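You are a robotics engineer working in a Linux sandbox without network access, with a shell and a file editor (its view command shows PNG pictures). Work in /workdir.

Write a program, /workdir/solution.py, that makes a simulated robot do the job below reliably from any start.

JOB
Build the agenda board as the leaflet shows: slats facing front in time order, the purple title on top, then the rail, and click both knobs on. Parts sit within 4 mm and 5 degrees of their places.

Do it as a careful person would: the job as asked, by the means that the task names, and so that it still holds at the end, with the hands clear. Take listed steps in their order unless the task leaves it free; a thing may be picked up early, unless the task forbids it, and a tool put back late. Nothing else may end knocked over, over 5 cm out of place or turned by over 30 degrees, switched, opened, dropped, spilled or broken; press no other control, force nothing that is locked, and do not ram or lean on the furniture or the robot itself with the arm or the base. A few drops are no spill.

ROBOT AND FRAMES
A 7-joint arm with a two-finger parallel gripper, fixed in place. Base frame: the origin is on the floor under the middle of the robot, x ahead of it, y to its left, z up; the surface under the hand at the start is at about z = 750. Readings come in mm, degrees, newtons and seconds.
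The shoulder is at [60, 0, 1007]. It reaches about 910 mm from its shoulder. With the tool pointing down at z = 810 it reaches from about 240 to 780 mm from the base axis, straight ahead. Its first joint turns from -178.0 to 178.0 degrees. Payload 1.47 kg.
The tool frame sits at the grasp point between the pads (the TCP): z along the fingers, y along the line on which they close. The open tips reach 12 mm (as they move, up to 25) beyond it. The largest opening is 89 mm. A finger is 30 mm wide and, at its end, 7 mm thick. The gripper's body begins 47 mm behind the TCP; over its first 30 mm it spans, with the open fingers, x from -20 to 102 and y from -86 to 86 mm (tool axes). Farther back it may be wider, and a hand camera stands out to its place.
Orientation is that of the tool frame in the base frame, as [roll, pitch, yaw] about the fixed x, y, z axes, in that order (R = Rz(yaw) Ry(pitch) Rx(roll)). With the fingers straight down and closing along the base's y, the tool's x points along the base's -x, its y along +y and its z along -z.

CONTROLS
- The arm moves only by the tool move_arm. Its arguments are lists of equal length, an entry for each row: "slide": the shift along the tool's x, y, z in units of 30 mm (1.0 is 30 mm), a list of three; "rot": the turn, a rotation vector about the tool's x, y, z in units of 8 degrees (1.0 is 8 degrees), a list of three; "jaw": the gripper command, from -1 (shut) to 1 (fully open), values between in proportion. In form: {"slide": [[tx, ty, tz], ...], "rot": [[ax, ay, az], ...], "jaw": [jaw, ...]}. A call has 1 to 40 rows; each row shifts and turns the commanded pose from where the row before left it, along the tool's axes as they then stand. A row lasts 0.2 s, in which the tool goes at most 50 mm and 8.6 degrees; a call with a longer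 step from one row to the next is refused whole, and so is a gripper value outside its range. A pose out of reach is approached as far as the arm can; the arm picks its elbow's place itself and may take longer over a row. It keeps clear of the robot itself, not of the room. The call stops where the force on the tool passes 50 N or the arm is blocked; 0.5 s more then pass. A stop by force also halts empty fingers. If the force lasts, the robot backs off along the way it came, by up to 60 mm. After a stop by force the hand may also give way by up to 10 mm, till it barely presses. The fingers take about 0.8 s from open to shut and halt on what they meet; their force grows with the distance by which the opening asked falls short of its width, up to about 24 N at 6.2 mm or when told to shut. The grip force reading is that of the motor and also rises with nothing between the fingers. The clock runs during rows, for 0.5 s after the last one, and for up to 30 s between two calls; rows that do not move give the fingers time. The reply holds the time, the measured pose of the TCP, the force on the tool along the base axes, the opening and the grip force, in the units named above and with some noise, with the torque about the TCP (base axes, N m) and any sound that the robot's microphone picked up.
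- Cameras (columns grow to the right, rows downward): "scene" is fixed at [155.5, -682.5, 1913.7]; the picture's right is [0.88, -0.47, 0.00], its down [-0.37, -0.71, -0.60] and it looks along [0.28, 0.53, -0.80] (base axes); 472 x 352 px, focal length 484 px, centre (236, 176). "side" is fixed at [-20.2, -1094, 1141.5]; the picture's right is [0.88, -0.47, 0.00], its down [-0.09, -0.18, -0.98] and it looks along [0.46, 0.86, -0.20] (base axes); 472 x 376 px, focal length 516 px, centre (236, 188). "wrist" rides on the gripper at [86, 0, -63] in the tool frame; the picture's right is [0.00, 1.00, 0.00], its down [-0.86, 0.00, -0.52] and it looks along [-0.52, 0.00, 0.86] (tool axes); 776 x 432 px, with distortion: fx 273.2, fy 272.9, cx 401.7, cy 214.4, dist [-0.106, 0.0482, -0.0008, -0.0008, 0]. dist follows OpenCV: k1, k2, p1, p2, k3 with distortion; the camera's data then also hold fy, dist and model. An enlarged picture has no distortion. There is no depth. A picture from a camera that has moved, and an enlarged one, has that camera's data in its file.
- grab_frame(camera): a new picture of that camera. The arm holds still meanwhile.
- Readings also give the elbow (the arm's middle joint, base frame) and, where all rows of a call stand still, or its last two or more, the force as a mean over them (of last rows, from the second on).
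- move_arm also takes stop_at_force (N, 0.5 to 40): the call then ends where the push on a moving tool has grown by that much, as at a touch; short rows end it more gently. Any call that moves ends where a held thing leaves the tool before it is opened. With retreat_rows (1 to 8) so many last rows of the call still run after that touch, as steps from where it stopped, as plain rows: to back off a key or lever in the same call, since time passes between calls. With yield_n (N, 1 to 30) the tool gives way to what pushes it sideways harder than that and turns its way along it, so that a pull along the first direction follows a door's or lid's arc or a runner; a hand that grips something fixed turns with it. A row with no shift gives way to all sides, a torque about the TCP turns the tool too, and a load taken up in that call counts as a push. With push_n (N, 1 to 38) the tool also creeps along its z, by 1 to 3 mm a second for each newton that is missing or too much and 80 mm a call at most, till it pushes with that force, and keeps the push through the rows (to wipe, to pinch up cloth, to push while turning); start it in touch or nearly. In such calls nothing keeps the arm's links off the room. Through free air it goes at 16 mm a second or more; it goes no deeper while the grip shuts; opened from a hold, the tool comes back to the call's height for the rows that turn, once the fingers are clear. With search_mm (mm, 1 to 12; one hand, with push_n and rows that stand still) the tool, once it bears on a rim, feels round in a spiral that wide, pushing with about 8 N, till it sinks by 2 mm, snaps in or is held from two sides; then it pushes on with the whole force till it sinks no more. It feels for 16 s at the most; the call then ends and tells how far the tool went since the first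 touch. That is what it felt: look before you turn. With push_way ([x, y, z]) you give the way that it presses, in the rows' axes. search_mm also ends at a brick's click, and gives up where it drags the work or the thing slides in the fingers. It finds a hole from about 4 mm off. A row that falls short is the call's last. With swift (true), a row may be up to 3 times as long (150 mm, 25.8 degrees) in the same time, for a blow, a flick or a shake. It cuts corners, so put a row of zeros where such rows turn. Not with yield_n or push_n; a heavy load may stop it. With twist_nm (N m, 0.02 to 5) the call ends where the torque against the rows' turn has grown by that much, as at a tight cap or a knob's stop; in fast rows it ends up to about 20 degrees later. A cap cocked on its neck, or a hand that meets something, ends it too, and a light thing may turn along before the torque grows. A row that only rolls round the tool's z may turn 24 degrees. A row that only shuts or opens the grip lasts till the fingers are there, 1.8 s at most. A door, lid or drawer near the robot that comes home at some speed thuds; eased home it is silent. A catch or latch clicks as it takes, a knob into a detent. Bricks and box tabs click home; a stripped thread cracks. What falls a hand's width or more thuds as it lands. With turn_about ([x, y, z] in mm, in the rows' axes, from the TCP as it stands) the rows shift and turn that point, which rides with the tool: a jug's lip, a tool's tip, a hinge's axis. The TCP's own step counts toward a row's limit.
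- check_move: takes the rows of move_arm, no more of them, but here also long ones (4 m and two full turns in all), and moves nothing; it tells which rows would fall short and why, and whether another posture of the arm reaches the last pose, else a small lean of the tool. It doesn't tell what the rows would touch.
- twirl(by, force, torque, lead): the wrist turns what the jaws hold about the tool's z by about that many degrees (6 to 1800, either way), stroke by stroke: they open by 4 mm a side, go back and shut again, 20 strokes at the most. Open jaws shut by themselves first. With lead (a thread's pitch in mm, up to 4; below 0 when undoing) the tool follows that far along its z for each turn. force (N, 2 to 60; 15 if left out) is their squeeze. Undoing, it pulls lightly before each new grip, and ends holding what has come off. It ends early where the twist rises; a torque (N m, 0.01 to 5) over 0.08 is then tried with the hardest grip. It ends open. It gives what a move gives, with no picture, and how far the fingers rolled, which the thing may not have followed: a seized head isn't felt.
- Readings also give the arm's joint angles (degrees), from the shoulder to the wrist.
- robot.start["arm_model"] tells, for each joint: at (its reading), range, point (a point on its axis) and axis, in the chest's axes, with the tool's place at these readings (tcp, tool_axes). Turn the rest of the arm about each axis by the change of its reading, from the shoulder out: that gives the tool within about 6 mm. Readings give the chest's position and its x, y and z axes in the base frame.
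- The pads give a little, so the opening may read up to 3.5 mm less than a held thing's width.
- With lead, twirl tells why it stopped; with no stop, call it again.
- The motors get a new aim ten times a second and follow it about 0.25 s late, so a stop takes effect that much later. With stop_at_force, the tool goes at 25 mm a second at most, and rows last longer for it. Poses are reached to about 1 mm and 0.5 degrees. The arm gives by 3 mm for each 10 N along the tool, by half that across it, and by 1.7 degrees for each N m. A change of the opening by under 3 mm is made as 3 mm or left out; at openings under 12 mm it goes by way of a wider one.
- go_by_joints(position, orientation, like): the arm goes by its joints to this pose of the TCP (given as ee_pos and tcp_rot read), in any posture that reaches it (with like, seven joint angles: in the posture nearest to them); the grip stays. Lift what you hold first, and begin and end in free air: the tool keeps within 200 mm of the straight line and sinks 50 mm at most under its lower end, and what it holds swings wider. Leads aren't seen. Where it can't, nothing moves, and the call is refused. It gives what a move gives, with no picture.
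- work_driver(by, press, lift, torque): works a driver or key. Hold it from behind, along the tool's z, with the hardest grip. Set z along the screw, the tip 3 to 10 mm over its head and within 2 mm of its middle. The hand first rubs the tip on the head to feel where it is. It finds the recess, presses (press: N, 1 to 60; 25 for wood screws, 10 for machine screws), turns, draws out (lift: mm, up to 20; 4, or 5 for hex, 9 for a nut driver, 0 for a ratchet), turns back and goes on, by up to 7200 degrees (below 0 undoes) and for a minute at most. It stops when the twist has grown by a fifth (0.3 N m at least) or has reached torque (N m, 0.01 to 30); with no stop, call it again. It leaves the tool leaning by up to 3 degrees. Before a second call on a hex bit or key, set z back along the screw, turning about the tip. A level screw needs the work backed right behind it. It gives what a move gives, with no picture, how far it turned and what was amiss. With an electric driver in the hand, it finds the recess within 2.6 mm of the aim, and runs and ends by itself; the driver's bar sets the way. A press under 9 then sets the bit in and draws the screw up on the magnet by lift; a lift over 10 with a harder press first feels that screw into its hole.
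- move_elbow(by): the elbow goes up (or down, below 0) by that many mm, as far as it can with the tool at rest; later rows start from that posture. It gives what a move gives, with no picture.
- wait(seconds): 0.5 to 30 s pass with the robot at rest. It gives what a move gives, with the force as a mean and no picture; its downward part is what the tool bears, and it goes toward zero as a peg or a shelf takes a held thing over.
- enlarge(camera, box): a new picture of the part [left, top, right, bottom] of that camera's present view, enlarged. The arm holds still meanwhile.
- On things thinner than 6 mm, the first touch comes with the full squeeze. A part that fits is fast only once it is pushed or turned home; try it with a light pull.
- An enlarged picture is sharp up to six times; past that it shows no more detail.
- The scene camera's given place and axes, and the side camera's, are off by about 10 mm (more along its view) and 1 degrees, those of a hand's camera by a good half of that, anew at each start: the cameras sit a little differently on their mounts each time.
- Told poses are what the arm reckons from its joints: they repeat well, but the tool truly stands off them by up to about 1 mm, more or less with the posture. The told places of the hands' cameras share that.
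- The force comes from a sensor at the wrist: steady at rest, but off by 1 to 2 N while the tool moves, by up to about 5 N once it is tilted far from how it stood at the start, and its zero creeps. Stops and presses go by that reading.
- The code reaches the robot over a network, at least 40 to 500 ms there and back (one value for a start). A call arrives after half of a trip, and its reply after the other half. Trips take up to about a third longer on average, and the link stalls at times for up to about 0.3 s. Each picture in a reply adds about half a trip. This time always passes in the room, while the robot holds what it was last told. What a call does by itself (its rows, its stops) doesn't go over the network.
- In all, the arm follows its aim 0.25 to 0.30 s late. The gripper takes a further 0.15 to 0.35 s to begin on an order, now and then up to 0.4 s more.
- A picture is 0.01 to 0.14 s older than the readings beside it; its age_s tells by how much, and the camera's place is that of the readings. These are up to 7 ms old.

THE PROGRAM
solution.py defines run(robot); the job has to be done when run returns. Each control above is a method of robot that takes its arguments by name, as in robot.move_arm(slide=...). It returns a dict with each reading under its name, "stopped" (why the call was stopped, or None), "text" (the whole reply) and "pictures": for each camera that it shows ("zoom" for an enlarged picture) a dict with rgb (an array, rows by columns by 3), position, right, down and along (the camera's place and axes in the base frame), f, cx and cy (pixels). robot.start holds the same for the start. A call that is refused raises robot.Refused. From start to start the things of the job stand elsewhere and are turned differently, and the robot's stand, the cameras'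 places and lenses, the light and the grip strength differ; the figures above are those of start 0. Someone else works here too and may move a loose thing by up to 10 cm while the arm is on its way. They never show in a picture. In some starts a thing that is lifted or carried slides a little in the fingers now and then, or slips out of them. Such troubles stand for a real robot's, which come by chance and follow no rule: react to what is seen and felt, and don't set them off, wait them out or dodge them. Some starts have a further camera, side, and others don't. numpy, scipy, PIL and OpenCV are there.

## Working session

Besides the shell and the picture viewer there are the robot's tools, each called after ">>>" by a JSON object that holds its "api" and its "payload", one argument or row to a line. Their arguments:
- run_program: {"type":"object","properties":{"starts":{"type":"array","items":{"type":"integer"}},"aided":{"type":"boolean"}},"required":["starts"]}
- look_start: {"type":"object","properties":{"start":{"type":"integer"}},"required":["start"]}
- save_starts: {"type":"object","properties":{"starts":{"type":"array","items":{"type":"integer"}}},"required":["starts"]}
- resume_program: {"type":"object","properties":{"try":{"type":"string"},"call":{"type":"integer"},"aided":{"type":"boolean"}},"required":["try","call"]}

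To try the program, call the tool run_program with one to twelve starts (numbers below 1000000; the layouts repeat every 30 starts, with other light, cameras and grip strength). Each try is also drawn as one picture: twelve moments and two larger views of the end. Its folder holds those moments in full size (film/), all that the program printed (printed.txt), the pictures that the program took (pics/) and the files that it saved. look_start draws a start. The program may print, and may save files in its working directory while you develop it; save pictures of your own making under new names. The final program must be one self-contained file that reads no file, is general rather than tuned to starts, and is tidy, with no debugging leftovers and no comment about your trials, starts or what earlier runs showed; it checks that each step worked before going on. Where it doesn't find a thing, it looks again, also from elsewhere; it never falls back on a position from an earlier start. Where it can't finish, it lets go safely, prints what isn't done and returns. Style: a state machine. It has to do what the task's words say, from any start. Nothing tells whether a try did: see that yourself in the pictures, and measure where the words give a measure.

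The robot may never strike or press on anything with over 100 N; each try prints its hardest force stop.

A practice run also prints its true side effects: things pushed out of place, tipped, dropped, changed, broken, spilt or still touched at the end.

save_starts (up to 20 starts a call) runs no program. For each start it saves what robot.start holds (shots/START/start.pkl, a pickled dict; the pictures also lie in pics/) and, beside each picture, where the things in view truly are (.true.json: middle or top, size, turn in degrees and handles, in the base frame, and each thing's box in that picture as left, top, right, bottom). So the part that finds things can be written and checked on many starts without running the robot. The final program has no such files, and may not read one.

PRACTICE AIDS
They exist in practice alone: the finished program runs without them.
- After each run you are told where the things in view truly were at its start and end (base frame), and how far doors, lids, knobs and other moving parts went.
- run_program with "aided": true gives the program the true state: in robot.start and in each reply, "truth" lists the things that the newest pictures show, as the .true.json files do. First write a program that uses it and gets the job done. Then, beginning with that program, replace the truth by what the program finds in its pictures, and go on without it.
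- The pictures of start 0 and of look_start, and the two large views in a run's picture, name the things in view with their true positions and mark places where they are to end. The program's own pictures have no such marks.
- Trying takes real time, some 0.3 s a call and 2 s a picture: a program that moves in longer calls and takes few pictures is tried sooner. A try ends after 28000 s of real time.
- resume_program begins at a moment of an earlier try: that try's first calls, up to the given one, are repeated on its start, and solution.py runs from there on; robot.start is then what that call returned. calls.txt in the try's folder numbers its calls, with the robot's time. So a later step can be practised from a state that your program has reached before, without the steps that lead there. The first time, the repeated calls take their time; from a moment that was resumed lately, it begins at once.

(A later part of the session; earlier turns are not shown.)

```bash
cd /workdir; cat src/g_builder.py
```

```text
# ------------------------------------------------------------------------------- builder

class State(enum.Enum):
    SURVEY = enum.auto()
    STUDY = enum.auto()
    FIND = enum.auto()
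    PLAN = enum.auto()
    PICK = enum.auto()
    GAUGE = enum.auto()
    CARRY = enum.auto()
    INSERT = enum.auto()
    RELEASE = enum.auto()
    CHECK = enum.auto()
    SET_DOWN = enum.auto()
    RECOVER = enum.auto()
    FINISH = enum.auto()
    DONE = enum.auto()


@dataclass(eq=False)
class Step:
    name: str
    seat: np.ndarray        # where the part belongs, in the plinth's frame
    done: bool = False

    @property
    def rise(self):
        """The height above the seat from which the part is put in."""
        top = PLINTH_HEIGHT if self.name == "post" else POST_TOP + PIN_HEIGHT
        return top + 9 - self.seat[2, 3]


@dataclass(eq=False)
class Move:
    """One part's way in one grasp."""
    grasp: Grasp
    source: np.ndarray
    direct: bool            # false where the part is only set down to be grasped anew
    place: np.ndarray = None


def leaflet_steps(plinth):
    """The steps in the leaflet's order; of two like parts the farther one comes first."""
    seats = sorted(POST_SEATS, key=lambda seat: -norm((plinth @ seat)[:3, 3] - SHOULDER))
    return [*[Step("post", seat) for seat in seats],
            *[Step(name, level(z=PLINTH_HEIGHT + k * SLAT_HEIGHT)) for k, name in enumerate(SLAT_HUES)],
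            Step("rail", level(z=POST_TOP)),
            *[Step("knob", seat @ level(PIN_X, 0, POST_HEIGHT + RAIL_HEIGHT)) for seat in seats]]


TABLE_BOX = box((0, 1400), (-1000, 1000), (TABLE - 100, TABLE))
LOW_THINGS = raised(TABLE_BOX, 30)
EYE_HEIGHT, SURVEY_HEIGHT, FARTHEST = 1135.0, 1260.0, 900.0
SURVEY_EYES = [((470, -210), (470, 290)), ((560, -330), (400, 30), (560, 400)),
               ((620, -100), (380, -300), (620, 220), (330, 420))]
STUDY_VIEWS = [((0, -190), 40), ((150, 0), -100), ((0, 190), -40), ((-150, 0), 100)]
NEUTRAL = aimed((450, 50, 1150), 0, 20)
REGRASP_COST = 5.0
PATIENCE = 7


class Builder:
    """The state machine. Each state is a method that returns the next state."""

    def __init__(self, robot):
        self.arm = Arm(robot)
        self.steps = leaflet_steps(np.eye(4))
        self.plan_view = self.plinth = None
        self.plinth_seen = False
        self.table_edge = np.inf
        self.leads = {name: [] for name in KINDS}      # where parts are thought to be
        self.loose = {name: [] for name in KINDS}      # measured poses of parts yet to be used
        self.move = None
        self.held = None                               # the part's pose in the tool frame
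        self.clear_height = 0.0                        # where the last descent began
        self.surveys = self.setbacks = 0
        self.troubled = None

    def run(self):
        state = State.SURVEY
        while state is not State.DONE:
            try:
                state = getattr(self, state.name.lower())()
            except (Trouble, self.arm.robot.Refused) as trouble:
                print(f"{state.name}: {trouble}")
                self.troubled, self.setbacks = state, self.setbacks + 1
                state = State.RECOVER if self.setbacks < PATIENCE + 3 else State.FINISH

    # What is known

    @property
    def step(self):
        return next((step for step in self.steps if not step.done), None)

    @property
    def kind(self):
        return KINDS[self.step.name]

    def needed(self, name):
        return sum(step.name == name and not step.done for step in self.steps)

    def built(self, plinth):
        """The boxes of the parts that are in place."""
        return np.concatenate([NOTHING, *[plinth @ step.seat @ KINDS[step.name].shape.boxes
                                          for step in self.steps if step.done]])

    def things(self, besides=None):
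        """The boxes of the board and of the free posts, but for the part at `besides`."""
        if self.plinth is None:
            return NOTHING
        standing = [(KINDS[step.name].shape, self.plinth @ step.seat) for step in self.steps if step.done]
        free = self.needed("post") - (self.held is not None)
        standing += [(POST, at) for at in (self.loose["post"] + self.leads["post"])[:max(free, 0)]]
        return np.concatenate([self.plinth @ PLINTH.boxes, *[
            at @ shape.boxes for shape, at in standing
            if besides is None or difference(at, besides)[0] > 6]])

    def obstacles(self, floor=TABLE_BOX, besides=None):
        wall = box((0, 1400), (min(self.table_edge + 15, 1000), 1400), (0, 2000))
        return np.concatenate([[floor, wall], self.things(besides)])

    def travel(self, goal):
        load = NOTHING if self.held is None else self.held @ self.kind.shape.boxes
        self.arm.travel(goal, self.obstacles(LOW_THINGS), load)

    # Looking

    def view(self, eye, target, turn=0.0):
        """The tool pose for that view, moved away from the wall where it comes too near."""
        tool = self.arm.overlook(eye, target, turn)
        body = body_boxes(tool[None], finger_boxes(FULL_OPENING))[0]
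        leftmost = (body[:, 1, 3] + np.abs(body[:, 1, :3]).sum(axis=1)).max()
        return level(y=min(0.0, self.table_edge - 15 - leftmost)) @ tool

    def look_at(self, shape, at, margin, way):
        """A close picture of the shape from a place with a free view, if possible toward `way`."""
        points, middle = mapped(at, shape.points[::5]), mapped(at, shape.middle)
        distance = 120 if shape is SLAT else 80
        eyes = [middle + distance * toward(way + turn) + (EYE_HEIGHT - middle[2]) * UP
                for turn in (0, 35, -35, 70, -70, 110, -110)]
        others = self.things(besides=at)
        hidden = [behind(others, eye, points).mean() + 0.04 * k for k, eye in enumerate(eyes)]
        self.arm.set_opening(FULL_OPENING)
        self.travel(self.view(eyes[np.argmin(hidden)], middle))
        return self.arm.close_picture(mapped(at, shape.corners), margin)

    def tones_of(self, name):
        """For a slat, the function that makes it stand out in a picture."""
        if name in SLAT_HUES:
            return lambda picture: look_of(picture.rgb, self.plan_view.colour, name)
        return None

    def measure(self, picture, guess, span=(4, 4, 3), turns=(0,)):
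        """The exact pose of the step's part, upright near `guess`; None if it doesn't show."""
        name, kind, others = self.step.name, self.kind, self.things(besides=guess)
        along, sideways, spin = np.minimum(span, kind.doubt)
        at, support = max((locate([picture], kind.shape, guess @ level(yaw=turn),
                                  (along, sideways, 0, 0, 0, spin), (along, sideways, 0.7, 0.2, 0.2, spin),
                                  others, tones=self.tones_of(name)) for turn in turns),
                          key=lambda result: result[1])
        if kind in (SLATS, KNOBS):
            look = look_of(picture.rgb, self.plan_view.colour, "black" if kind is KNOBS else name)
            if Sight(picture, kind.shape, at, others).contrast(inv(picture.camera) @ at, look) < 0.3:
                return None
        return at if support > kind.proof else None

    def examine(self, lead):
        """Looks closely at a lead; the exact pose of the part there, or None."""
        kind = self.kind
        if kind is not SLATS:
            picture = self.look_at(kind.shape, lead, 35, azimuth(lead[:3, 3]) + 180)
            return self.measure(picture, lead, kind.doubt, (0, 180) if kind is POSTS else (0,))
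        first = None
        for _ in range(2):
            picture = self.look_at(SLAT, lead, 45, bearing(-lead[:3, 1]))
            at = self.measure(picture, lead, kind.doubt)
            if at is None:
                break
            if print_contrast(picture, at, 70, SLAT.high[1], (6, 18)) > 0.08:
                return at
            first, lead = at if first is None else first, at @ level(yaw=180)
        return first

    def in_front(self, at):
        """Points of the step's part at that pose that lie on the camera's side of the fingers."""
        points = mapped(at, self.kind.shape.points)
        return points[(points - self.arm.tool[:3, 3]) @ toward(heading_of(self.arm.tool)) > -14]

    def measure_held(self, pictures, others=()):
        """Measures how the part sits in the hand, where it can slide and tip between the pads."""
        tool, kind = self.arm.tool, self.kind
        pivot = aimed(tool[:3, 3], heading_of(tool), 0)
        best = self.held, 0.0
        for span, sigma in (((0, 1.2, 0, 0, 0, 0), (2, 1, 2, 0.2, 2, 0.3)),
                            ((14, 0, 22, 0, 12, 0), (6, 1, 8, 0.2, 6, 0.3))):
            at, support = locate(pictures, kind.shape, tool @ self.held, span, sigma, others, pivot,
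                                 self.tones_of(self.step.name))
            if support > best[1] + 0.12:
                best = inv(tool) @ at, support
            if support > 0.8:
                break
        if best[1] < 0.45:
            raise Trouble(f"the {self.step.name} doesn't show in the hand")
        self.held = best[0]

    def underside(self):
        return mapped(self.arm.tool @ self.held, self.kind.shape.corners)[:, 2].min()

    def keep_height(self, underside):
        """Rises by as much as the held part has sunk below that height."""
        sunk = underside - self.underside()
        if sunk > 3:
            self.arm.rise_to(self.arm.aim[2, 3] + sunk)

    # Finding the things

    def survey(self):
        """Takes wide pictures of the whole table, from other places each time."""
        pictures = []
        self.arm.set_opening(FULL_OPENING)
        for x, y in SURVEY_EYES[self.surveys % len(SURVEY_EYES)]:
            view = self.view(np.array([x, y, SURVEY_HEIGHT]), np.array([x + 110.0, y, TABLE]))
            if self.surveys or pictures:
                self.travel(view)
            else:
                self.arm.unfold(view)
            pictures.append(self.arm.wide_picture())
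        self.plan_view = Survey(pictures, self.built(self.plinth))
        self.table_edge = max(self.plan_view.edge, self.table_edge if self.surveys else 0.0)
        self.surveys += 1
        if not self.plinth_seen:
            return State.STUDY
        self.spot_parts()
        return State.FIND

    def spotted(self, look, z, *patch):
        """The best few patches of that look that the arm can get to."""
        return [at for at in self.plan_view.spot(look, TABLE + z, *patch)
                if norm(at[:2, 3]) < FARTHEST][:3 + (look == "black")]

    def spot_parts(self):
        """Takes leads for the parts that are still needed from the newest survey."""
        for name in filter(self.needed, KINDS):
            if name == "post":
                leads = [block @ level(yaw=turn) @ level(-BLOCK_SOCKET_X, 0, HOLDER_FLOOR)
                         for block in self.spotted("wood", 30, 110, 60, 6, 12) for turn in (0, 180)]
            elif name == "rail":
                leads = [raised(at, REST_HEIGHT) for at in self.spotted("metal", 22, 248, 22, 5, 10)]
            elif name == "knob":
                leads = self.spotted("black", 15, 17, 17, 12, 14)
            else:
                leads = [raised(at, HOLDER_FLOOR) @ level(yaw=180 * (at[:2, 1] @ at[:2, 3] < 0))
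                         for at in self.spotted(name, 27, 200, 6, 9, 10)]
            self.leads[name] = self.loose[name] + [
                at for at in leads if (np.abs((inv(self.plinth) @ at)[:2, 3]) > PLINTH.high[:2]).any()]
            self.loose[name] = []

    def circle_plinth(self, guess):
        """Pictures from all sides with the plinth's pose in each, as far as they show it."""
        pictures, sightings = [], []
        for side, turn in STUDY_VIEWS:
            eye = mapped(guess, (*side, EYE_HEIGHT + 10 - TABLE))
            self.travel(self.view(eye, guess[:3, 3], turn))
            span = 28 if sightings else 42
            picture = self.arm.close_picture(mapped(guess, PLINTH.corners), span + 7)
            at, support = locate([picture], PLINTH, guess, (span, span, 0, 0, 0, 7),
                                 (20, 20, 6, 1, 1, 6), self.built(guess))
            if support < 0.45:
                break
            pictures, sightings = pictures + [picture], sightings + [at]
            guess = mean_level(sightings)
        return pictures, sightings

    def study(self):
        """Measures the plinth, tells its front by the lettering, and calibrates the camera."""
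        begun = self.steps[0].done
        for guess in [self.plinth] * begun + self.spotted("dark", 22, 270, 110, 6, 14):
            pictures, sightings = self.circle_plinth(guess)
            if len(pictures) == len(STUDY_VIEWS):
                mount, plinth, support = calibrate(pictures, sightings, self.built(sightings[0]))
                if support > 0.7:
                    break
        else:
            raise Trouble("the plinth was not found")
        self.arm.mount = mount
        for picture in pictures + self.plan_view.pictures:
            picture.camera = picture.told @ mount
        ways = [plinth, plinth @ level(yaw=180)]
        if begun:
            self.plinth = max(ways, key=lambda way: way[:3, 0] @ self.plinth[:3, 0])
        else:
            self.plinth = max(ways, key=lambda way: max(
                print_contrast(picture, way, 80, PLINTH.high[1], (4, 16)) for picture in pictures))
            self.steps = leaflet_steps(self.plinth)
        self.plinth_seen = True
        self.plan_view = Survey(self.plan_view.pictures, self.built(self.plinth))
        self.spot_parts()
        return State.FIND

    def find(self):
        """Measures the next part; of the posts both, since either may go first."""
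        if self.arm.twisted:
            self.travel(NEUTRAL)
            self.arm.unfold(NEUTRAL)
        name = self.step.name
        leads, loose = self.leads[name], self.loose[name]
        while leads and len(loose) < (self.needed(name) if name == "post" else 1):
            at = self.examine(leads[0])
            leads.pop(0)
            if at is not None and all(difference(at, other)[0] > 15 for other in loose):
                loose.append(at)
        if not loose:
            raise Trouble(f"the {name} was not found")
        return State.PLAN

    # Moving a part

    def placing(self, grip, besides=None):
        """The part's pose in its place that suits the grasp best, and the strain there."""
        return easiest(self.kind, grip, self.plinth @ self.step.seat, self.step.rise,
                       self.obstacles(besides=besides))

    def plan(self):
        """Chooses the part and the grasp, and whether it has to be grasped anew on the way."""
        kind, options = self.kind, []
        for at in self.loose[self.step.name]:
            obstacles = self.obstacles(besides=at)
            clutter = self.plan_view.clutter(at[:3, 3]) if kind is KNOBS else NOTHING
            placing = {grip: self.placing(grip, at)[1] for grip in kind.grasps}
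            detour = REGRASP_COST + min(grip.cost + cost for grip, cost in placing.items())
            for grip in kind.grasps + kind.fetching:
                source, cost = easiest(kind, grip, grip.tipped(at), kind.lift, obstacles, clutter)
                onward = placing.get(grip, np.inf)
                move = Move(grip, source @ inv(grip.tipped(np.eye(4))), onward < detour)
                options.append((grip.cost + cost + min(onward, detour), move))
        cost, self.move = min(options, key=lambda option: option[0])
        if cost == np.inf:
            raise Trouble(f"the {self.step.name} or its place is out of reach")
        return State.PICK

    def pick(self):
        """Makes sure from close by that the part is still there, grips it and lifts it."""
        arm, name, move, grip = self.arm, self.step.name, self.move, self.move.grasp
        arm.set_opening(grip.opening)
        self.travel(raised(grip.tipped(move.source) @ grip.frame, max(grip.hover, self.kind.lift)))
        self.clear_height = arm.aim[2, 3]
        source = self.measure(arm.close_picture(self.in_front(move.source), 10), move.source)
        if source is None:
            raise Trouble(f"the {name} is no longer there")
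        goal = grip.tipped(level(*source[:3, 3], bearing(source[:3, 0]))) @ grip.frame
        if not arm.slide(raised(goal, grip.hover - 2), goal, step=5, stop_at_force=4):
            raise Trouble(f"the fingers touched something beside the {name}")
        arm.set_opening(0)
        if not grip.width - 3.5 < arm.width < grip.width + 1.5:
            raise Trouble(f"the fingers missed the {name}")
        error = inv(arm.tool) @ grip.tipped(source) @ grip.frame
        if not arm.slide(raised(arm.aim, self.kind.lift), step=5, stop_at_force=12):
            raise Trouble(f"the {name} {'slipped out' if arm.empty else 'did not come free'}")
        self.held = pose(error[:3, 3] * (1, 0, 1), turn_of(error) * (0, 1, 0)) @ inv(grip.frame)
        self.loose[name] = [at for at in self.loose[name] if difference(at, source)[0] > 12]
        move.source = source
        return State.GAUGE

    def gauge(self):
        """Looks at the part in the hand, and lifts it further if it has slid down."""
        underside = self.underside()
        self.measure_held([self.arm.close_picture(self.in_front(self.arm.tool @ self.held), 18)])
        self.keep_height(underside)
        return State.CARRY if self.move.direct else State.SET_DOWN

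    def carry(self):
        """Takes the part to just above its place, a little aside so that the place shows."""
        move, grip = self.move, self.move.grasp
        if max(difference(inv(self.held), grip.frame)) > 4:
            grip = replace(grip, frame=inv(self.held))
        move.place, cost = self.placing(grip)
        if cost == np.inf:
            move.direct = False
            return State.SET_DOWN
        goal = raised(move.place, self.step.rise) @ inv(self.held)
        heading, (forward, sideways, up) = heading_of(goal), self.kind.peek
        sideways *= np.sign(toward(heading + 90) @ (SHOULDER - goal[:3, 3]))
        shift = forward * toward(heading) + sideways * toward(heading + 90) + up * UP
        self.travel(within_reach(pose(shift) @ goal))
        self.clear_height = goal[2, 3]
        return State.INSERT

    def align(self):
        """Measures the held part and its place in one picture; returns the place."""
        arm, place, underside = self.arm, self.move.place, self.underside()
        if self.kind is POSTS:
            shape, anchor = PLINTH, self.plinth
            points = mapped(place, box_corners((-30, 30), (-56, 56), (12,)))
        else:
            ahead = place[:3, 3] + 20 * toward(heading_of(arm.tool))
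            shape, anchor = POST, min((self.plinth @ seat for seat in POST_SEATS),
                                      key=lambda at: norm(at[:2, 3] - ahead[:2]))
            points = mapped(anchor, box_corners((-12, 12), (-9, 9), (POST_HEIGHT, POST.high[2])))
        carried = self.in_front(arm.tool @ self.held)
        reach = norm(carried - arm.tool[:3, 3], axis=1)
        picture = arm.close_picture(np.vstack([points, carried[reach > reach.max() - 18]]), 5)
        self.measure_held([picture, arm.close_picture(carried, 10)] if reach.max() > 60 else [picture])
        others = [*arm.tool @ self.held @ self.kind.shape.boxes,
                  *(self.things(besides=anchor) if shape is POST else ())]
        middle = points.mean(axis=0)
        at, support = locate([picture], shape, anchor, (5, 5, 0, 0, 0, 0), (4, 4, 0.7, 0.1, 0.1, 0.5),
                             others, level(*middle))
        if support < 0.45:
            self.plinth_seen = self.troubled is not State.INSERT
            raise Trouble("the board doesn't show where it was")
        self.keep_height(underside)
        return pose(mapped(at @ inv(anchor), middle) - middle) @ place

    def insert(self):
        """Puts the part into its place."""
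        arm, place = self.arm, self.align()
        if self.kind is SLATS:
            self.thread_slat(place)
        else:
            above = raised(place, self.step.rise - 5) @ inv(self.held)
            self.approach(raised(above, 5), above)
            arm.settle(above, self.held[:3, 3])
        self.lower(place)
        if self.kind is KNOBS:
            self.click(place)
        return State.RELEASE

    def approach(self, *goals):
        if not self.arm.slide(*goals, step=5, stop_at_force=4):
            raise Trouble(f"the {self.step.name} was stopped above its place")

    def thread_slat(self, place):
        """Dips the end below the camera into its groove, then the other end."""
        arm = self.arm
        side = np.sign(place[:3, 0] @ toward(heading_of(arm.tool)))
        corner = level(side * SLAT.high[0])
        mouth = raised(place, POST_TOP + TABLE - place[2, 3]) @ corner

        def tipped(forward, height, pitch):
            return mouth @ level(side * forward, 0, height) @ pitched(side * pitch) @ inv(self.held @ corner)

        start = tipped(-2.5, 4, 4)
        self.approach(start)
        arm.settle(start, (self.held @ corner)[:3, 3])
        way = [tipped(-2.5, -7, 4), tipped(1, -8, 4), tipped(1, -9, 0), tipped(0, -12, 0)]
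        if not arm.slide(*arm.aim @ inv(start) @ way, step=2, stop_at_force=3.5):
            raise Trouble("the slat did not enter the grooves")

    def lower(self, place):
        """Lowers the part until it rests, and makes sure that it is all the way down."""
        arm, seated = self.arm, (place @ inv(self.held))[2, 3]
        for force, allowed in ((5, 2.5), (9, 7)):
            arm.slide(raised(arm.aim, seated - arm.tool[2, 3] - 2), step=5, stop_at_force=force)
            if arm.empty:
                raise Trouble(f"the {self.step.name} slipped out")
            if arm.tool[2, 3] - seated < allowed:
                return
        raise Trouble(f"the {self.step.name} stopped short of its place")

    def click(self, place):
        """Presses the knob home, harder if no click is heard."""
        arm = self.arm
        arm.sounds = ""
        for force in (19, 32):
            if arm.slide(raised(arm.aim, -force - 3), step=2, stop_at_force=force):
                arm.slide(raised(arm.aim, arm.tool[2, 3] - arm.aim[2, 3]), step=4)
            if "snap" in arm.sounds:
                return
        raise Trouble("the knob did not click")

    def let_go(self, at, rise):
        """Opens the fingers and rises clear of the part, which is then thought to be at `at`."""
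        arm, grip = self.arm, self.move.grasp
        arm.set_opening(grip.opening)
        self.held = None
        self.leads[self.step.name].insert(0, at)
        arm.slide(raised(arm.aim, max(grip.hover, rise)), step=20)

    def release(self):
        """Lets go, once a picture shows that the part has not tipped in the fingers."""
        arm = self.arm
        if self.kind in (POSTS, RAILS):
            picture = arm.close_picture(self.in_front(arm.tool @ self.held), 18)
            self.measure_held([picture], self.things())
            if (arm.tool @ self.held)[2, 2] < np.cos(np.radians(3.5)):
                raise Trouble(f"the {self.step.name} has tipped on its way in")
        self.let_go(self.move.place, self.step.rise)
        return State.CHECK

    def check(self):
        """Looks at the board from the front: the part has to show in its place."""
        step, place = self.step, self.plinth @ self.step.seat
        front = bearing(-self.plinth[:3, 1])
        step.done = any(self.measure(self.look_at(self.kind.shape, place, 15, front + turn), place)
                        is not None for turn in (0, 45, -45))
        self.leads[step.name].pop(0)
        if not step.done:
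            raise Trouble(f"the {step.name} is not in its place")
        self.setbacks, self.troubled = 0, None
        return State.FINISH if self.step is None else State.FIND

    def free_spot(self):
        """A bare spot of the table where the held part can stand and be grasped for its place."""
        kind, obstacles = self.kind, self.obstacles()
        grips = [replace(self.move.grasp, frame=inv(self.held)),
                 min(kind.grasps, key=lambda grip: grip.cost + self.placing(grip)[1])]
        spots = np.array([level(x, y, TABLE, yaw) for x in range(380, 621, 40)
                          for y in range(-360, 361, 40) for yaw in range(0, 360, 30)])
        outline = np.array([mapped(spot, kind.shape.points[::12]) for spot in spots])
        room = self.plan_view.clearance(outline).min(axis=1)
        cost, spot = min(((200 / free + difference(spot, self.plinth)[0] / 300
                           + sum(easiest(kind, grip, spot, kind.lift + 15, obstacles)[1] for grip in grips),
                           spot) for spot, free in zip(spots, room) if free > 25),
                         key=lambda option: option[0], default=(np.inf, None))
        if cost == np.inf:
            raise Trouble("there is no free spot on the table")
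        return spot

    def set_down(self):
        """Stands the part on the table, or puts it back if it is still over where it was."""
        arm, place = self.arm, self.move.source
        still_there = norm((arm.tool @ self.held - place)[:2, 3]) < 8 and self.move.direct
        if not still_there:
            if self.kind is not RAILS:
                place = self.free_spot()
            self.travel(raised(place, self.kind.lift + 15) @ inv(self.held))
            self.gauge()
        self.clear_height = arm.aim[2, 3]
        self.approach(raised(place, self.kind.lift) @ inv(self.held))
        self.lower(place)
        self.let_go(place, 0)
        self.setbacks += 1
        return self.next_try()

    # When something goes wrong

    def next_try(self):
        if self.setbacks > PATIENCE:
            return State.FINISH
        name = self.step.name
        self.leads[name][:0], self.loose[name] = self.loose[name], []
        return State.FIND if self.plinth_seen and self.leads[name] else State.SURVEY

    def recover(self):
        """Draws the hand back and takes the step up again where that makes sense."""
        arm = self.arm
        if self.held is not None and arm.empty:
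            at_board = self.troubled in (State.INSERT, State.RELEASE)
            self.let_go(self.move.place if at_board else self.move.source, 0)
            if at_board and self.kind is not KNOBS:
                arm.rise_to(self.clear_height)
                return State.CHECK
        if self.held is None and self.move is not None:
            arm.set_opening(max(arm.opening, self.move.grasp.opening))
        arm.rise_to(self.clear_height)
        if self.held is None:
            return self.next_try()
        worth_retrying = self.plinth_seen and self.troubled is not State.GAUGE and self.setbacks % 3
        return State.GAUGE if worth_retrying else State.SET_DOWN

    def finish(self):
        """Leaves the hand empty and clear, and tells what is not done."""
        missing = [step.name for step in self.steps if not step.done]
        print("Not done: " + ", ".join(missing) if missing else "The agenda board is built.")
        if self.held is not None:
            with contextlib.suppress(self.arm.robot.Refused):
                self.arm.slide(raised(self.arm.aim, TABLE - self.underside()), step=5, stop_at_force=5)
                self.let_go(self.arm.tool @ self.held, 60)
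        return State.DONE


def run(robot):
    Builder(robot).run()
```

```bash
cd /workdir; cat src/c_survey.py; cat src/d_motion.py
```

```text
# -------------------------------------------------------------------------------- survey

def ramp(values, low, high):
    return np.clip((values - low) / (high - low), 0, 1).astype(np.float32)


def look_of(rgb, table, look):
    """How much each pixel has the look, from 0 to 1, judged against the table's colour. A look
    is a slat's name, "wood", "metal", "dark", "black", or "any" for all but the table."""
    soft = cv2.GaussianBlur(rgb.astype(np.float32), (0, 0), 0.7)
    if look in SLAT_HUES:
        hue, saturation, value = cv2.split(cv2.cvtColor(soft / np.float32(table), cv2.COLOR_RGB2HSV))
        low, high = SLAT_HUES[look]
        least = {"green": 0.22, "purple": 0.28, "teal": 0.33}.get(look, 0.42)
        return (ramp(np.abs(wrapped(hue - (low + high) / 2)) - (high - low) / 2, 3, -3)
                * ramp(saturation, least - 0.07, least + 0.07) * ramp(value, 0.12, 0.3))
    red, green, blue = cv2.split(np.log((soft + 8) / np.float32(table + 8)))
    warm, bright = red - blue, (red + green + blue) / 3
    plain = ramp(np.abs(green - (red + blue) / 2), 0.25, 0.15)
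    if look == "wood":
        return ramp(warm, 0.08, 0.25) * ramp(warm, 1.1, 0.8) * plain
    if look == "metal":
        return ramp(warm, -0.06, -0.22) * ramp(warm, -0.9, -0.7) * ramp(bright, -0.9, -0.6) * plain
    if look == "dark":
        return ramp(bright, -0.25, -0.6) * ramp(warm, 0.0, -0.15) * plain
    if look == "black":
        return ramp(bright, -0.55, -0.95) * ramp(warm, 0.35, 0.15)
    return np.maximum(ramp(np.abs(warm), 0.1, 0.22), ramp(bright, -0.6, -0.9))


class Survey:
    """Plan views of the table from wide pictures, in which things are spotted by their look."""

    CELL = 3.0
    XS, YS = np.arange(220.0, 920.0, CELL), np.arange(-580.0, 860.0, CELL)

    def __init__(self, pictures, others=()):
        self.pictures, self.others = pictures, others
        self.plan = functools.cache(self._plan)
        self.colours = [self._table_colour(picture) for picture in pictures]
        self.colour = np.mean(self.colours, axis=0)
        taken, known = self.plan("any", TABLE)
        self.bare = (taken < 0.5) & (known > 0)
        self.edge = self.YS[self.bare.sum(axis=0) * self.CELL > 110].max(initial=0.0)

    def _grid(self, z):
        return face_grid(np.eye(4), self.XS, self.YS, [z])

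    def _table_colour(self, picture):
        """The commonest warm tint on the table's plane."""
        rgb, seen = picture.sample(picture.rgb, self._grid(TABLE)[::4, self.YS < 500][:, ::4])
        warm = np.log((rgb[seen, 0] + 8.0) / (rgb[seen, 2] + 8.0))
        return np.median(rgb[seen][warm >= np.percentile(warm, 40)], axis=0)

    def _plan(self, look, z):
        """How much each cell at that height has the look, and whether it was seen. A slat's
        colour counts in any picture, all else only where all that show the cell agree."""
        views = [picture.sample(look_of(picture.rgb, colour, look), self._grid(z), self.others)
                 for picture, colour in zip(self.pictures, self.colours)]
        looks, seen = map(np.array, zip(*views))
        merged = (looks * seen).max(axis=0) if look in SLAT_HUES else np.where(seen, looks, 1).min(axis=0)
        return np.float32(merged * seen.any(axis=0)), np.float32(seen.any(axis=0))

    def spot(self, look, z, length, width, gap, rim):
        """Level poses on the table of patches of that look, height and size, the best first.
        From `gap` mm outside the patch, a rim has to look different."""
        alike, known = self.plan(look, z)
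        other = known - (alike if look in SLAT_HUES else self.plan("any", z)[0])
        layers = np.dstack([alike * (self.YS < self.edge), known, other])
        boxes = [tuple(2 * int((side / 2 + grown) / self.CELL) + 1 for side in (length, width))
                 for grown in (0, gap, gap + rim)]
        inner, between, outer = np.prod(boxes, axis=1)
        middle, apart = np.array(alike.shape) / 2, max(0.4 * length, 24)
        patches = []
        step = 180.0 if length == width else np.degrees(max(10.0, width / 3) / length)
        for yaw in np.arange(0.0, 180.0, step):
            axes = level(yaw=yaw)[:2, :2]
            half = (middle @ np.abs(axes)).astype(int)
            warp = np.c_[axes, middle - axes @ half]
            turned = cv2.warpAffine(layers, warp[::-1], tuple(2 * half),
                                    flags=cv2.INTER_LINEAR | cv2.WARP_INVERSE_MAP)
            sums = [cv2.boxFilter(turned, -1, box, normalize=False) for box in boxes]
            inside, around = sums[0] / inner, (sums[2] - sums[1]) / (outer - between)
            scores = (inside[..., 0] / np.maximum(inside[..., 1], 0.8)
                      * (around[..., 2] / np.maximum(around[..., 1], 0.8)) ** 3)
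            for _ in range(6):
                _, score, _, cell = cv2.minMaxLoc(scores)
                cv2.circle(scores, cell, int(apart / self.CELL), 0, -1)
                x, y = warp @ (*cell, 1) * self.CELL + (self.XS[0], self.YS[0])
                patches.append((score, level(x, y, TABLE, yaw)))
        distinct = []
        for score, at in sorted(patches, key=lambda patch: -patch[0]):
            if score > 0.06 and all(difference(at, other)[0] > apart for other in distinct):
                distinct.append(at)
        return distinct

    def clearance(self, points):
        """How far the points are from whatever is not bare table."""
        bare = cv2.medianBlur(np.uint8(self.bare), 3)
        distances = cv2.distanceTransform(np.pad(bare, 1), cv2.DIST_L2, 3)[1:-1, 1:-1] * self.CELL
        cells = (points[..., :2] - (self.XS[0], self.YS[0])) / self.CELL
        return map_coordinates(distances, np.moveaxis(cells, -1, 0), order=1)

    def clutter(self, near):
        """Boxes for whatever stands around a place, the thing there left out."""
        levels = np.array([10, 26, 50, 80])
        solid = np.cumprod([self.plan("any", TABLE + z)[0][::4, ::4] > 0.5 for z in levels], axis=0)
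        grid, heights = self._grid(TABLE)[::4, ::4], (solid.T * levels).max(axis=-1).T
        away = norm(grid[..., :2] - near[:2], axis=-1)
        chosen = (heights > 0) & (away > 32) & (away < 140)
        return np.array([pose(foot) @ box((-6, 6), (-6, 6), (0, height))
                         for foot, height in zip(grid[chosen], heights[chosen])]).reshape(-1, 4, 4)


# --------------------------------------------------------------------------------- reach

SHOULDER = np.array([60.0, 0.0, 1007.0])
UPPER_ARM, FOREARM, ELBOW_OFFSET, WRIST_OFFSET, HAND_LENGTH = 297.6, 351.1, 77.5, 76.0, 247.0
LEAST_STRETCH, MOST_STRETCH, MOST_ROLL = 190.0, 641.0, 163.0
FULL_OPENING, FINGER_REACH = 89.0, 25.0
DOWN = rolled(180)
HAND_BODY = np.array([box((-30, 30), (-52, 52), (-100, -47)), box((-38, 38), (-52, 52), (-154, -100)),
                      box((-56, -33), (-17, 17), (-122, -84)), box((-38, 38), (-38, 38), (-200, -154)),
                      pose((92.7, 0, -74), (0, -31, 0)) @ box((-14, 14), (-22, 22), (-14, 14)),
                      pose((65, 0, -105), (0, -42, 0)) @ box((-36, 36), (-15, 15), (-7, 7))])


def finger_boxes(opening):
    """The fingers and their links in the tool frame; the tips draw back as they open."""
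    half = opening / 2
    tip = FINGER_REACH - 13 * (opening / FULL_OPENING) ** 2
    sections = [((half, half + 9), (tip - 12, tip)), ((half, half + 13), (tip - 40, tip - 12)),
                ((0.6 * half + 4, half + 28), (-36, tip - 40)), ((8, 0.7 * half + 55), (-57, -32))]
    return np.array([box((-15, 15), side * np.array(ys), zs) for ys, zs in sections for side in (1, -1)])


def aimed(position, heading, tilt):
    """The tool pointing down with its camera toward `heading`, then tilted that way."""
    return level(*position, heading) @ DOWN @ pitched(tilt)


def heading_of(tool):
    return bearing(tool[:3, 1]) + 90


def azimuth(point):
    return bearing(point - SHOULDER)


def stretch(tools):
    """The least distance from shoulder to wrist with which the tool poses are reached."""
    axis = tools[..., :3, 2]
    back = SHOULDER - tools[..., :3, 3] + HAND_LENGTH * axis
    return norm(back - WRIST_OFFSET * across(back, axis), axis=-1)


def posture(tools):
    """With the elbow up: the wrist, the elbow, and the way from the tool's axis to the wrist."""
    axis = tools[..., :3, 2]
    top = tools[..., :3, 3] - HAND_LENGTH * axis
    forearm_end = SHOULDER
    for _ in range(3):
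        offset = across(forearm_end - top, axis)
        wrist = top + WRIST_OFFSET * offset
        line, length = unit(wrist - SHOULDER), norm(wrist - SHOULDER, axis=-1, keepdims=True)
        foot = np.clip((length + (UPPER_ARM ** 2 - FOREARM ** 2) / length) / 2, -UPPER_ARM, UPPER_ARM)
        elbow = SHOULDER + foot * line + np.sqrt(UPPER_ARM ** 2 - foot ** 2) * across(UP, line)
        forearm_end = elbow + ELBOW_OFFSET * across(elbow - SHOULDER + UP, unit(wrist - elbow))
    return wrist, elbow, offset


def wrist_roll(tools):
    """The last joint's angle, which is zero with the camera facing away from the robot."""
    offset = posture(tools)[2]
    return np.degrees(np.arctan2((offset * tools[..., :3, 1]).sum(axis=-1),
                                 -(offset * tools[..., :3, 0]).sum(axis=-1)))


def spare_reach(tools):
    """How far the poses are from the arm's limits: mm of stretch or degrees of roll."""
    span = stretch(tools)
    return min(MOST_STRETCH - span.max(), span.min() - LEAST_STRETCH,
               MOST_ROLL - np.abs(wrist_roll(tools)).max())


def within_reach(tools):
    """The poses, drawn toward or away from the robot as far as the arm's stretch needs."""
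    tools = tools.copy()
    for _ in range(6):
        span = stretch(tools)[..., None]
        outward = across(tools[..., :3, 3] - SHOULDER, UP)
        tools[..., :3, 3] += outward * (np.clip(span, LEAST_STRETCH, MOST_STRETCH) - span)
    return tools


def link_boxes(start, end, upward, width, height, overhang):
    along = unit(end - start)
    upward = across(upward, along)
    length = norm(end - start, axis=-1, keepdims=True) / 2 + overhang
    boxes = np.tile(np.eye(4), (len(along), 1, 1))
    boxes[:, :3] = np.stack([along * length, np.cross(upward, along) * width, upward * height,
                             (start + end) / 2], axis=-1)
    return boxes


def body_boxes(tools, carried):
    """For each tool pose the boxes of arm and hand; `carried` adds boxes in the tool frame."""
    wrist, elbow, offset = posture(tools)
    links = [link_boxes(wrist - WRIST_OFFSET * offset, wrist, tools[:, :3, 2], 55, 47, 40),
             link_boxes(wrist, elbow, UP, 65, 52, 0), link_boxes(elbow, SHOULDER, UP, 65, 55, 0)]
    return np.concatenate([tools[:, None] @ np.concatenate([HAND_BODY, carried]),
                           np.stack(links, axis=1)], axis=1)


def line_between(start, goal, step, turn_step, unwind=False):
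    """Poses after `start` up to `goal`. With `unwind` the tool turns about the vertical the
    way round that keeps the last joint off its stop, else the short way."""
    turn = 0.0
    if unwind:
        wanted = azimuth(goal[:3, 3]) - azimuth(start[:3, 3]) - wrist_roll(goal) + wrist_roll(start)
        turn = wanted + wrapped(heading_of(goal) - heading_of(start) - wanted)
    lean = turn_of(inv(start) @ level(yaw=-turn) @ goal)
    way = goal[:3, 3] - start[:3, 3]
    count = int(max(norm(way) / step, (abs(turn) + norm(lean)) / turn_step)) + 1
    shares = np.arange(1, count + 1)[:, None] / count
    poses = np.tile(np.eye(4), (count, 1, 1))
    poses[:, :3, :3] = (Rotation.from_rotvec(shares * turn * UP, degrees=True).as_matrix()
                        @ start[:3, :3] @ Rotation.from_rotvec(shares * lean, degrees=True).as_matrix())
    poses[:, :3, 3] = start[:3, 3] + shares * way
    return poses


def plan_route(start, goal, carried, obstacles, margin=18.0):
    """The shortest route by up to two waypoints that keeps clear of the obstacles, as legs of
    poses; None if there is none. Near a tight end, that end's own gap is enough. No detour
    leads toward the back of the table, where the leaflet stands."""
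    ends = np.array([start, goal])
    end_gaps = gaps(body_boxes(ends, carried), obstacles)

    def leg(first, last):
        poses = within_reach(line_between(first, last, 20.0, 4.0, unwind=True))
        poses[-1] = last
        away = norm(poses[:, None, :3, 3] - ends[:, :3, 3], axis=-1)
        needed = np.minimum(margin, (end_gaps - 1 + 0.1 * away).min(axis=1))
        return poses if (gaps(body_boxes(poses, carried), obstacles) >= needed).all() else None

    shifts = np.array([(0, 0, height) + side * toward(90 + angle) for height in (0, 50, 110, 220)
                       for side, count in ((0, 1), (70, 5), (170, 5))
                       for angle in np.arange(count) * 45.0])
    options = [np.array([end, *within_reach(np.array([pose(shift) @ end for shift in shifts[1:]]))])
               for end in ends]
    leaving = functools.cache(lambda k: leg(start, options[0][k]))
    arriving = functools.cache(lambda k: leg(options[1][k], goal))
    detours = norm(shifts * (1.5, 1.5, 1), axis=1)
    lengths = (detours[:, None] + detours
               + norm(options[0][:, None, :3, 3] - options[1][:, :3, 3], axis=-1))
    tried = 0
    for out, back in zip(*np.unravel_index(np.argsort(lengths, axis=None), lengths.shape)):
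        if (out and leaving(out) is None) or (back and arriving(back) is None):
            continue
        middle = leg(options[0][out], options[1][back])
        if middle is not None:
            return [leaving(out)] * bool(out) + [middle] + [arriving(back)] * bool(back)
        tried += 1
        if tried > 1500:
            break
    return None
```

```bash
cd /workdir; cat dev/wrap.py; cat dev/build.sh; cat dev/ov.py; cat dev/lg.sh; cat dev/scan.py; ls runs | tail -30
```

```text
# ======================= dev instrumentation =======================
import pickle as _pk, time as _time, traceback as _tb
np.set_printoptions(precision=2, suppress=True, linewidth=200)
_LOG = open('log.txt', 'w', buffering=1)
_N = dict(call=0, loc=0, pic=0, t=0.0, t0=_time.time())
def log(*a): print(*a, file=_LOG)
def _fmt(T): return f'{T[:3,3]} r{Rotation.from_matrix(T[:3,:3]).as_euler("xyz",degrees=True)}'
_SH = {id(v): k for k, v in globals().items() if isinstance(v, Shape)}
def overlay(pic, shape, frames, others=()):
    im = pic.rgb[:, :, ::-1].copy()
    for fr, col in frames:
        s = Sight(pic, shape, fr, others)
        for u, v in pic.project(mapped(inv(pic.camera) @ fr, s.points)) if len(s.points) else ():
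            cv2.circle(im, (int(u * 16), int(v * 16)), 14, col, -1, cv2.LINE_AA, 4)
    return im
def _dump(pic):
    d = dict(pic.__dict__); d.pop('tones'); d['rgb'] = cv2.imencode('.png', pic.rgb)[1]; return d
_locate = locate
def locate(pictures, shape, guess, span, sigma, others=(), pivot=None, tones=None):
    t = _time.time(); at, sup = _locate(pictures, shape, guess, span, sigma, others, pivot, tones)
    _N['loc'] += 1; n = f"L{_N['loc']:03d}_{_SH.get(id(shape))}"
    P = pivot if pivot is not None else guess @ pose(shape.middle); d = inv(P) @ at @ inv(guess) @ P
    log(f'  {n} sup {sup:.2f} d {d[:3,3]} r {turn_of(d)} at {_fmt(at)} {_time.time()-t:.1f}s')
    cv2.imwrite(n + '.jpg', overlay(pictures[0], shape, [(guess, (0, 0, 255)), (at, (0, 255, 0))], others))
    _pk.dump(dict(pics=[_dump(p) for p in pictures], shape=_SH.get(id(shape)), guess=guess, span=span, sigma=sigma, others=others, pivot=pivot,
                  tones=tones is not None, name=_B.step.name if _B.step else None, white=_B.plan_view.colour, at=at, sup=sup), open(n + '.pkl', 'wb'))
    return at, sup
_calibrate = calibrate
def calibrate(*a):
    r = _calibrate(*a); log('  calib', r[0][:3, 3], turn_of(r[0]), _fmt(r[1]), round(r[2], 2)); return r
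_con = Sight.contrast
def _con2(*a):
    r = _con(*a); log('  contrast', round(float(r), 2)); return r
Sight.contrast = _con2
_pc = print_contrast
def print_contrast(*a):
    r = _pc(*a); log('  print', round(float(r), 3)); return r
_spot = Survey.spot
def _spot2(self, *a, **k):
    t = _time.time(); r = _spot(self, *a, **k); log('  spot', a[0], ' '.join(f'({p[0,3]:.0f},{p[1,3]:.0f},{bearing(p[:3,0]):.0f})' for p in r[:5]), f'{_time.time()-t:.1f}s'); return r
Survey.spot = _spot2
_route = plan_route
def plan_route(*a, **k):
    t = _time.time(); r = _route(*a, **k)
    log('  route', None if r is None else [l[-1][:3, 3].round() for l in r], f'{_time.time()-t:.1f}s'); return r
class _Proxy:
    def __init__(s, r): s._r = r; s.start = r.start; s.Refused = r.Refused
    def __getattr__(s, n):
        f = getattr(s._r, n)
        def g(**k):
            r = f(**k); _N['call'] += 1
            if 'ee_pos' in r:
                _N['t'] = r['time']
                log(f"   #{_N['call']} {r['time']} {n[:4]}{len(k.get('slide',()))} {k.get('stop_at_force','')} {r['ee_pos']} {r['tcp_rot']} F{r['contact_force']} w{r['width']} j{[round(j) for j in r['joint angles']]} e{[round(j) for j in r['elbow']]} {r.get('heard','')} {(r['stopped'] or '')[:70]}")
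            else:
                p = list(r['pictures'].values())[0]; log(f"   #{_N['call']} {n} {k.get('box','')} {p['rgb'].shape} f{p['f']}")
            for t in (r.get('truth') or ()) if _N.get('truth', 1) else ():
                key = (t['name'], tuple(t['centre']), t.get('yaw'), t.get('tilt'))
                if key not in _SEEN and any(w in t['name'] for w in ('slat', 'post', 'rail', 'knob', 'plinth')): _SEEN.add(key); log('     truth', *key)
            return r
        return g
_SEEN = set()
for _s in State:
    if hasattr(Builder, _s.name.lower()):
        def _w(f, nm):
            def g(self):
                log(f"== {nm} {self.step.name if self.step else ''} call {_N['call']} real {_time.time()-_N['t0']:.0f}")
                try: r = f(self)
                except Trouble as e: log('!! TROUBLE', nm, e); raise
                if nm == 'SURVEY': _pk.dump([_dump(p) for p in self.plan_view.pictures], open(f'survey{self.surveys}.pkl', 'wb'))
                if nm == 'STUDY': _pk.dump((self.arm.mount, self.plinth, self.plan_view.colour), open('study.pkl', 'wb'))
                if nm == 'PLAN' and self.move: log('  grasp', _fmt(self.move.grasp.frame), 'lean', self.move.grasp.lean, 'direct', self.move.direct)
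                return r
            return g
        setattr(Builder, _s.name.lower(), _w(getattr(Builder, _s.name.lower()), _s.name))
def run(robot):
    global _B
    _B = Builder(_Proxy(robot))
    try: _B.run()
    except Exception: log(_tb.format_exc()); print(_tb.format_exc()[-600:])
    log('END real', round(_time.time() - _N['t0']), 'sim', _N['t'])
#!/bin/bash
cd /workdir; cat src/*.py > dev/core.py
if [ "$1" = final ]; then cp dev/core.py solution.py; elif [ "$1" != core ]; then cat dev/core.py dev/wrap.py ${1:+dev/$1.py} > solution.py; fi
# overlays of all pictures of given locate records: ov.py run:Lnnn ...
from rp import *
import core,sys
ims=[]
for a in sys.argv[1:]:
    r,n=a.split(':'); f=glob.glob(f'/workdir/runs/{r}/L{int(n):03d}_*.pkl')[0]; d=pickle.load(open(f,'rb')); sh=getattr(core,d['shape'])
    for p in map(undump,d['pics']):
        im=overlay(p,sh,[(d['guess'],(0,0,255)),(d['at'],(0,255,0))],d['others'])
        cv2.putText(im,f"{a} {Sight(p,sh,d['at'],d['others']).support(inv(p.camera)@d['at']):.2f}",(4,14),0,.5,(0,255,255)); ims.append(cv2.resize(im,(776,436)))
n=2 if len(ims)<=6 else 3
if n==3: ims=[cv2.resize(i,(517,290),interpolation=cv2.INTER_AREA) for i in ims]
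while len(ims)%n: ims.append(ims[0]*0)
cv2.imwrite('../tmp/a.png',np.vstack([np.hstack(ims[i:i+n]) for i in range(0,len(ims),n)]))
#!/bin/bash
# lg.sh run from_regex nlines
grep -A${3:-30} -m1 -E "$2" /workdir/runs/$1/log.txt | sed -E 's/ j\[[^]]*\] e\[[^]]*\]//; s/  +/ /g; s/, /,/g; s/\[ /[/g; s/ [0-9.]+s$//' | grep -v -E "^ route" | cut -c1-${4:-150}
# per run: low supports, big in-hand shifts, troubles, stops
import sys,glob,re
for pat in sys.argv[1:]:
  for f in sorted(glob.glob(f'/workdir/runs/{pat}/log.txt'),key=lambda f:int(re.findall(r'start(\d+)',f)[0])):
    st='';out=[];el=0;last=None
    for l in open(f):
        if l.startswith('=='): st=' '.join(l.split()[1:3])
        m=re.match(r'  (L\d+)_(\w+) sup ([\d.]+) d \[(.*?)\] r \[(.*?)\]',l)
        if m:
            d=[float(x) for x in m[4].split()]; r=[float(x) for x in m[5].split()]; s=st.split()[0]
            if float(m[3])<.6 and s not in('FIND','STUDY'): out.append(f'{st}:{m[1]}={m[3]}')
            elif s not in('FIND','STUDY') and (max(map(abs,d))>3.5 or max(map(abs,r))>3): out.append(f'{st}:{m[1]} d{[round(x) for x in d]} r{[round(x) for x in r]}'.replace(', ',','))
        if l.startswith('!!'): out.append('!!'+l[10:].strip()[:44])
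        if 'left the tool' in l or 'passed its limit' in l or 'blocked' in l or 'thud' in l: out.append(st+':'+l.split()[0]+l[l.rfind(']')+1:].rstrip()[:50])
        if ' move0 ' in l: el+=1
        if 'direct False' in l: out.append(st+' hop')
        if 'Traceback' in l: out.append('CRASH')
    print(f.split('/')[-2],f'elbow{el}',' | '.join(out[:22]))
008_start0
009_start0
010_start0
011_start0
012_start2
012_start3
012_start4
012_start6
012_start7
012_start9
013_start11
013_start12
013_start13
013_start14
013_start15
013_start19
013_start3
013_start6
013_start7
013_start9
014_start14
014_start15
014_start17
014_start18
014_start19
014_start2
014_start21
014_start5
014_start8
014_start9
```

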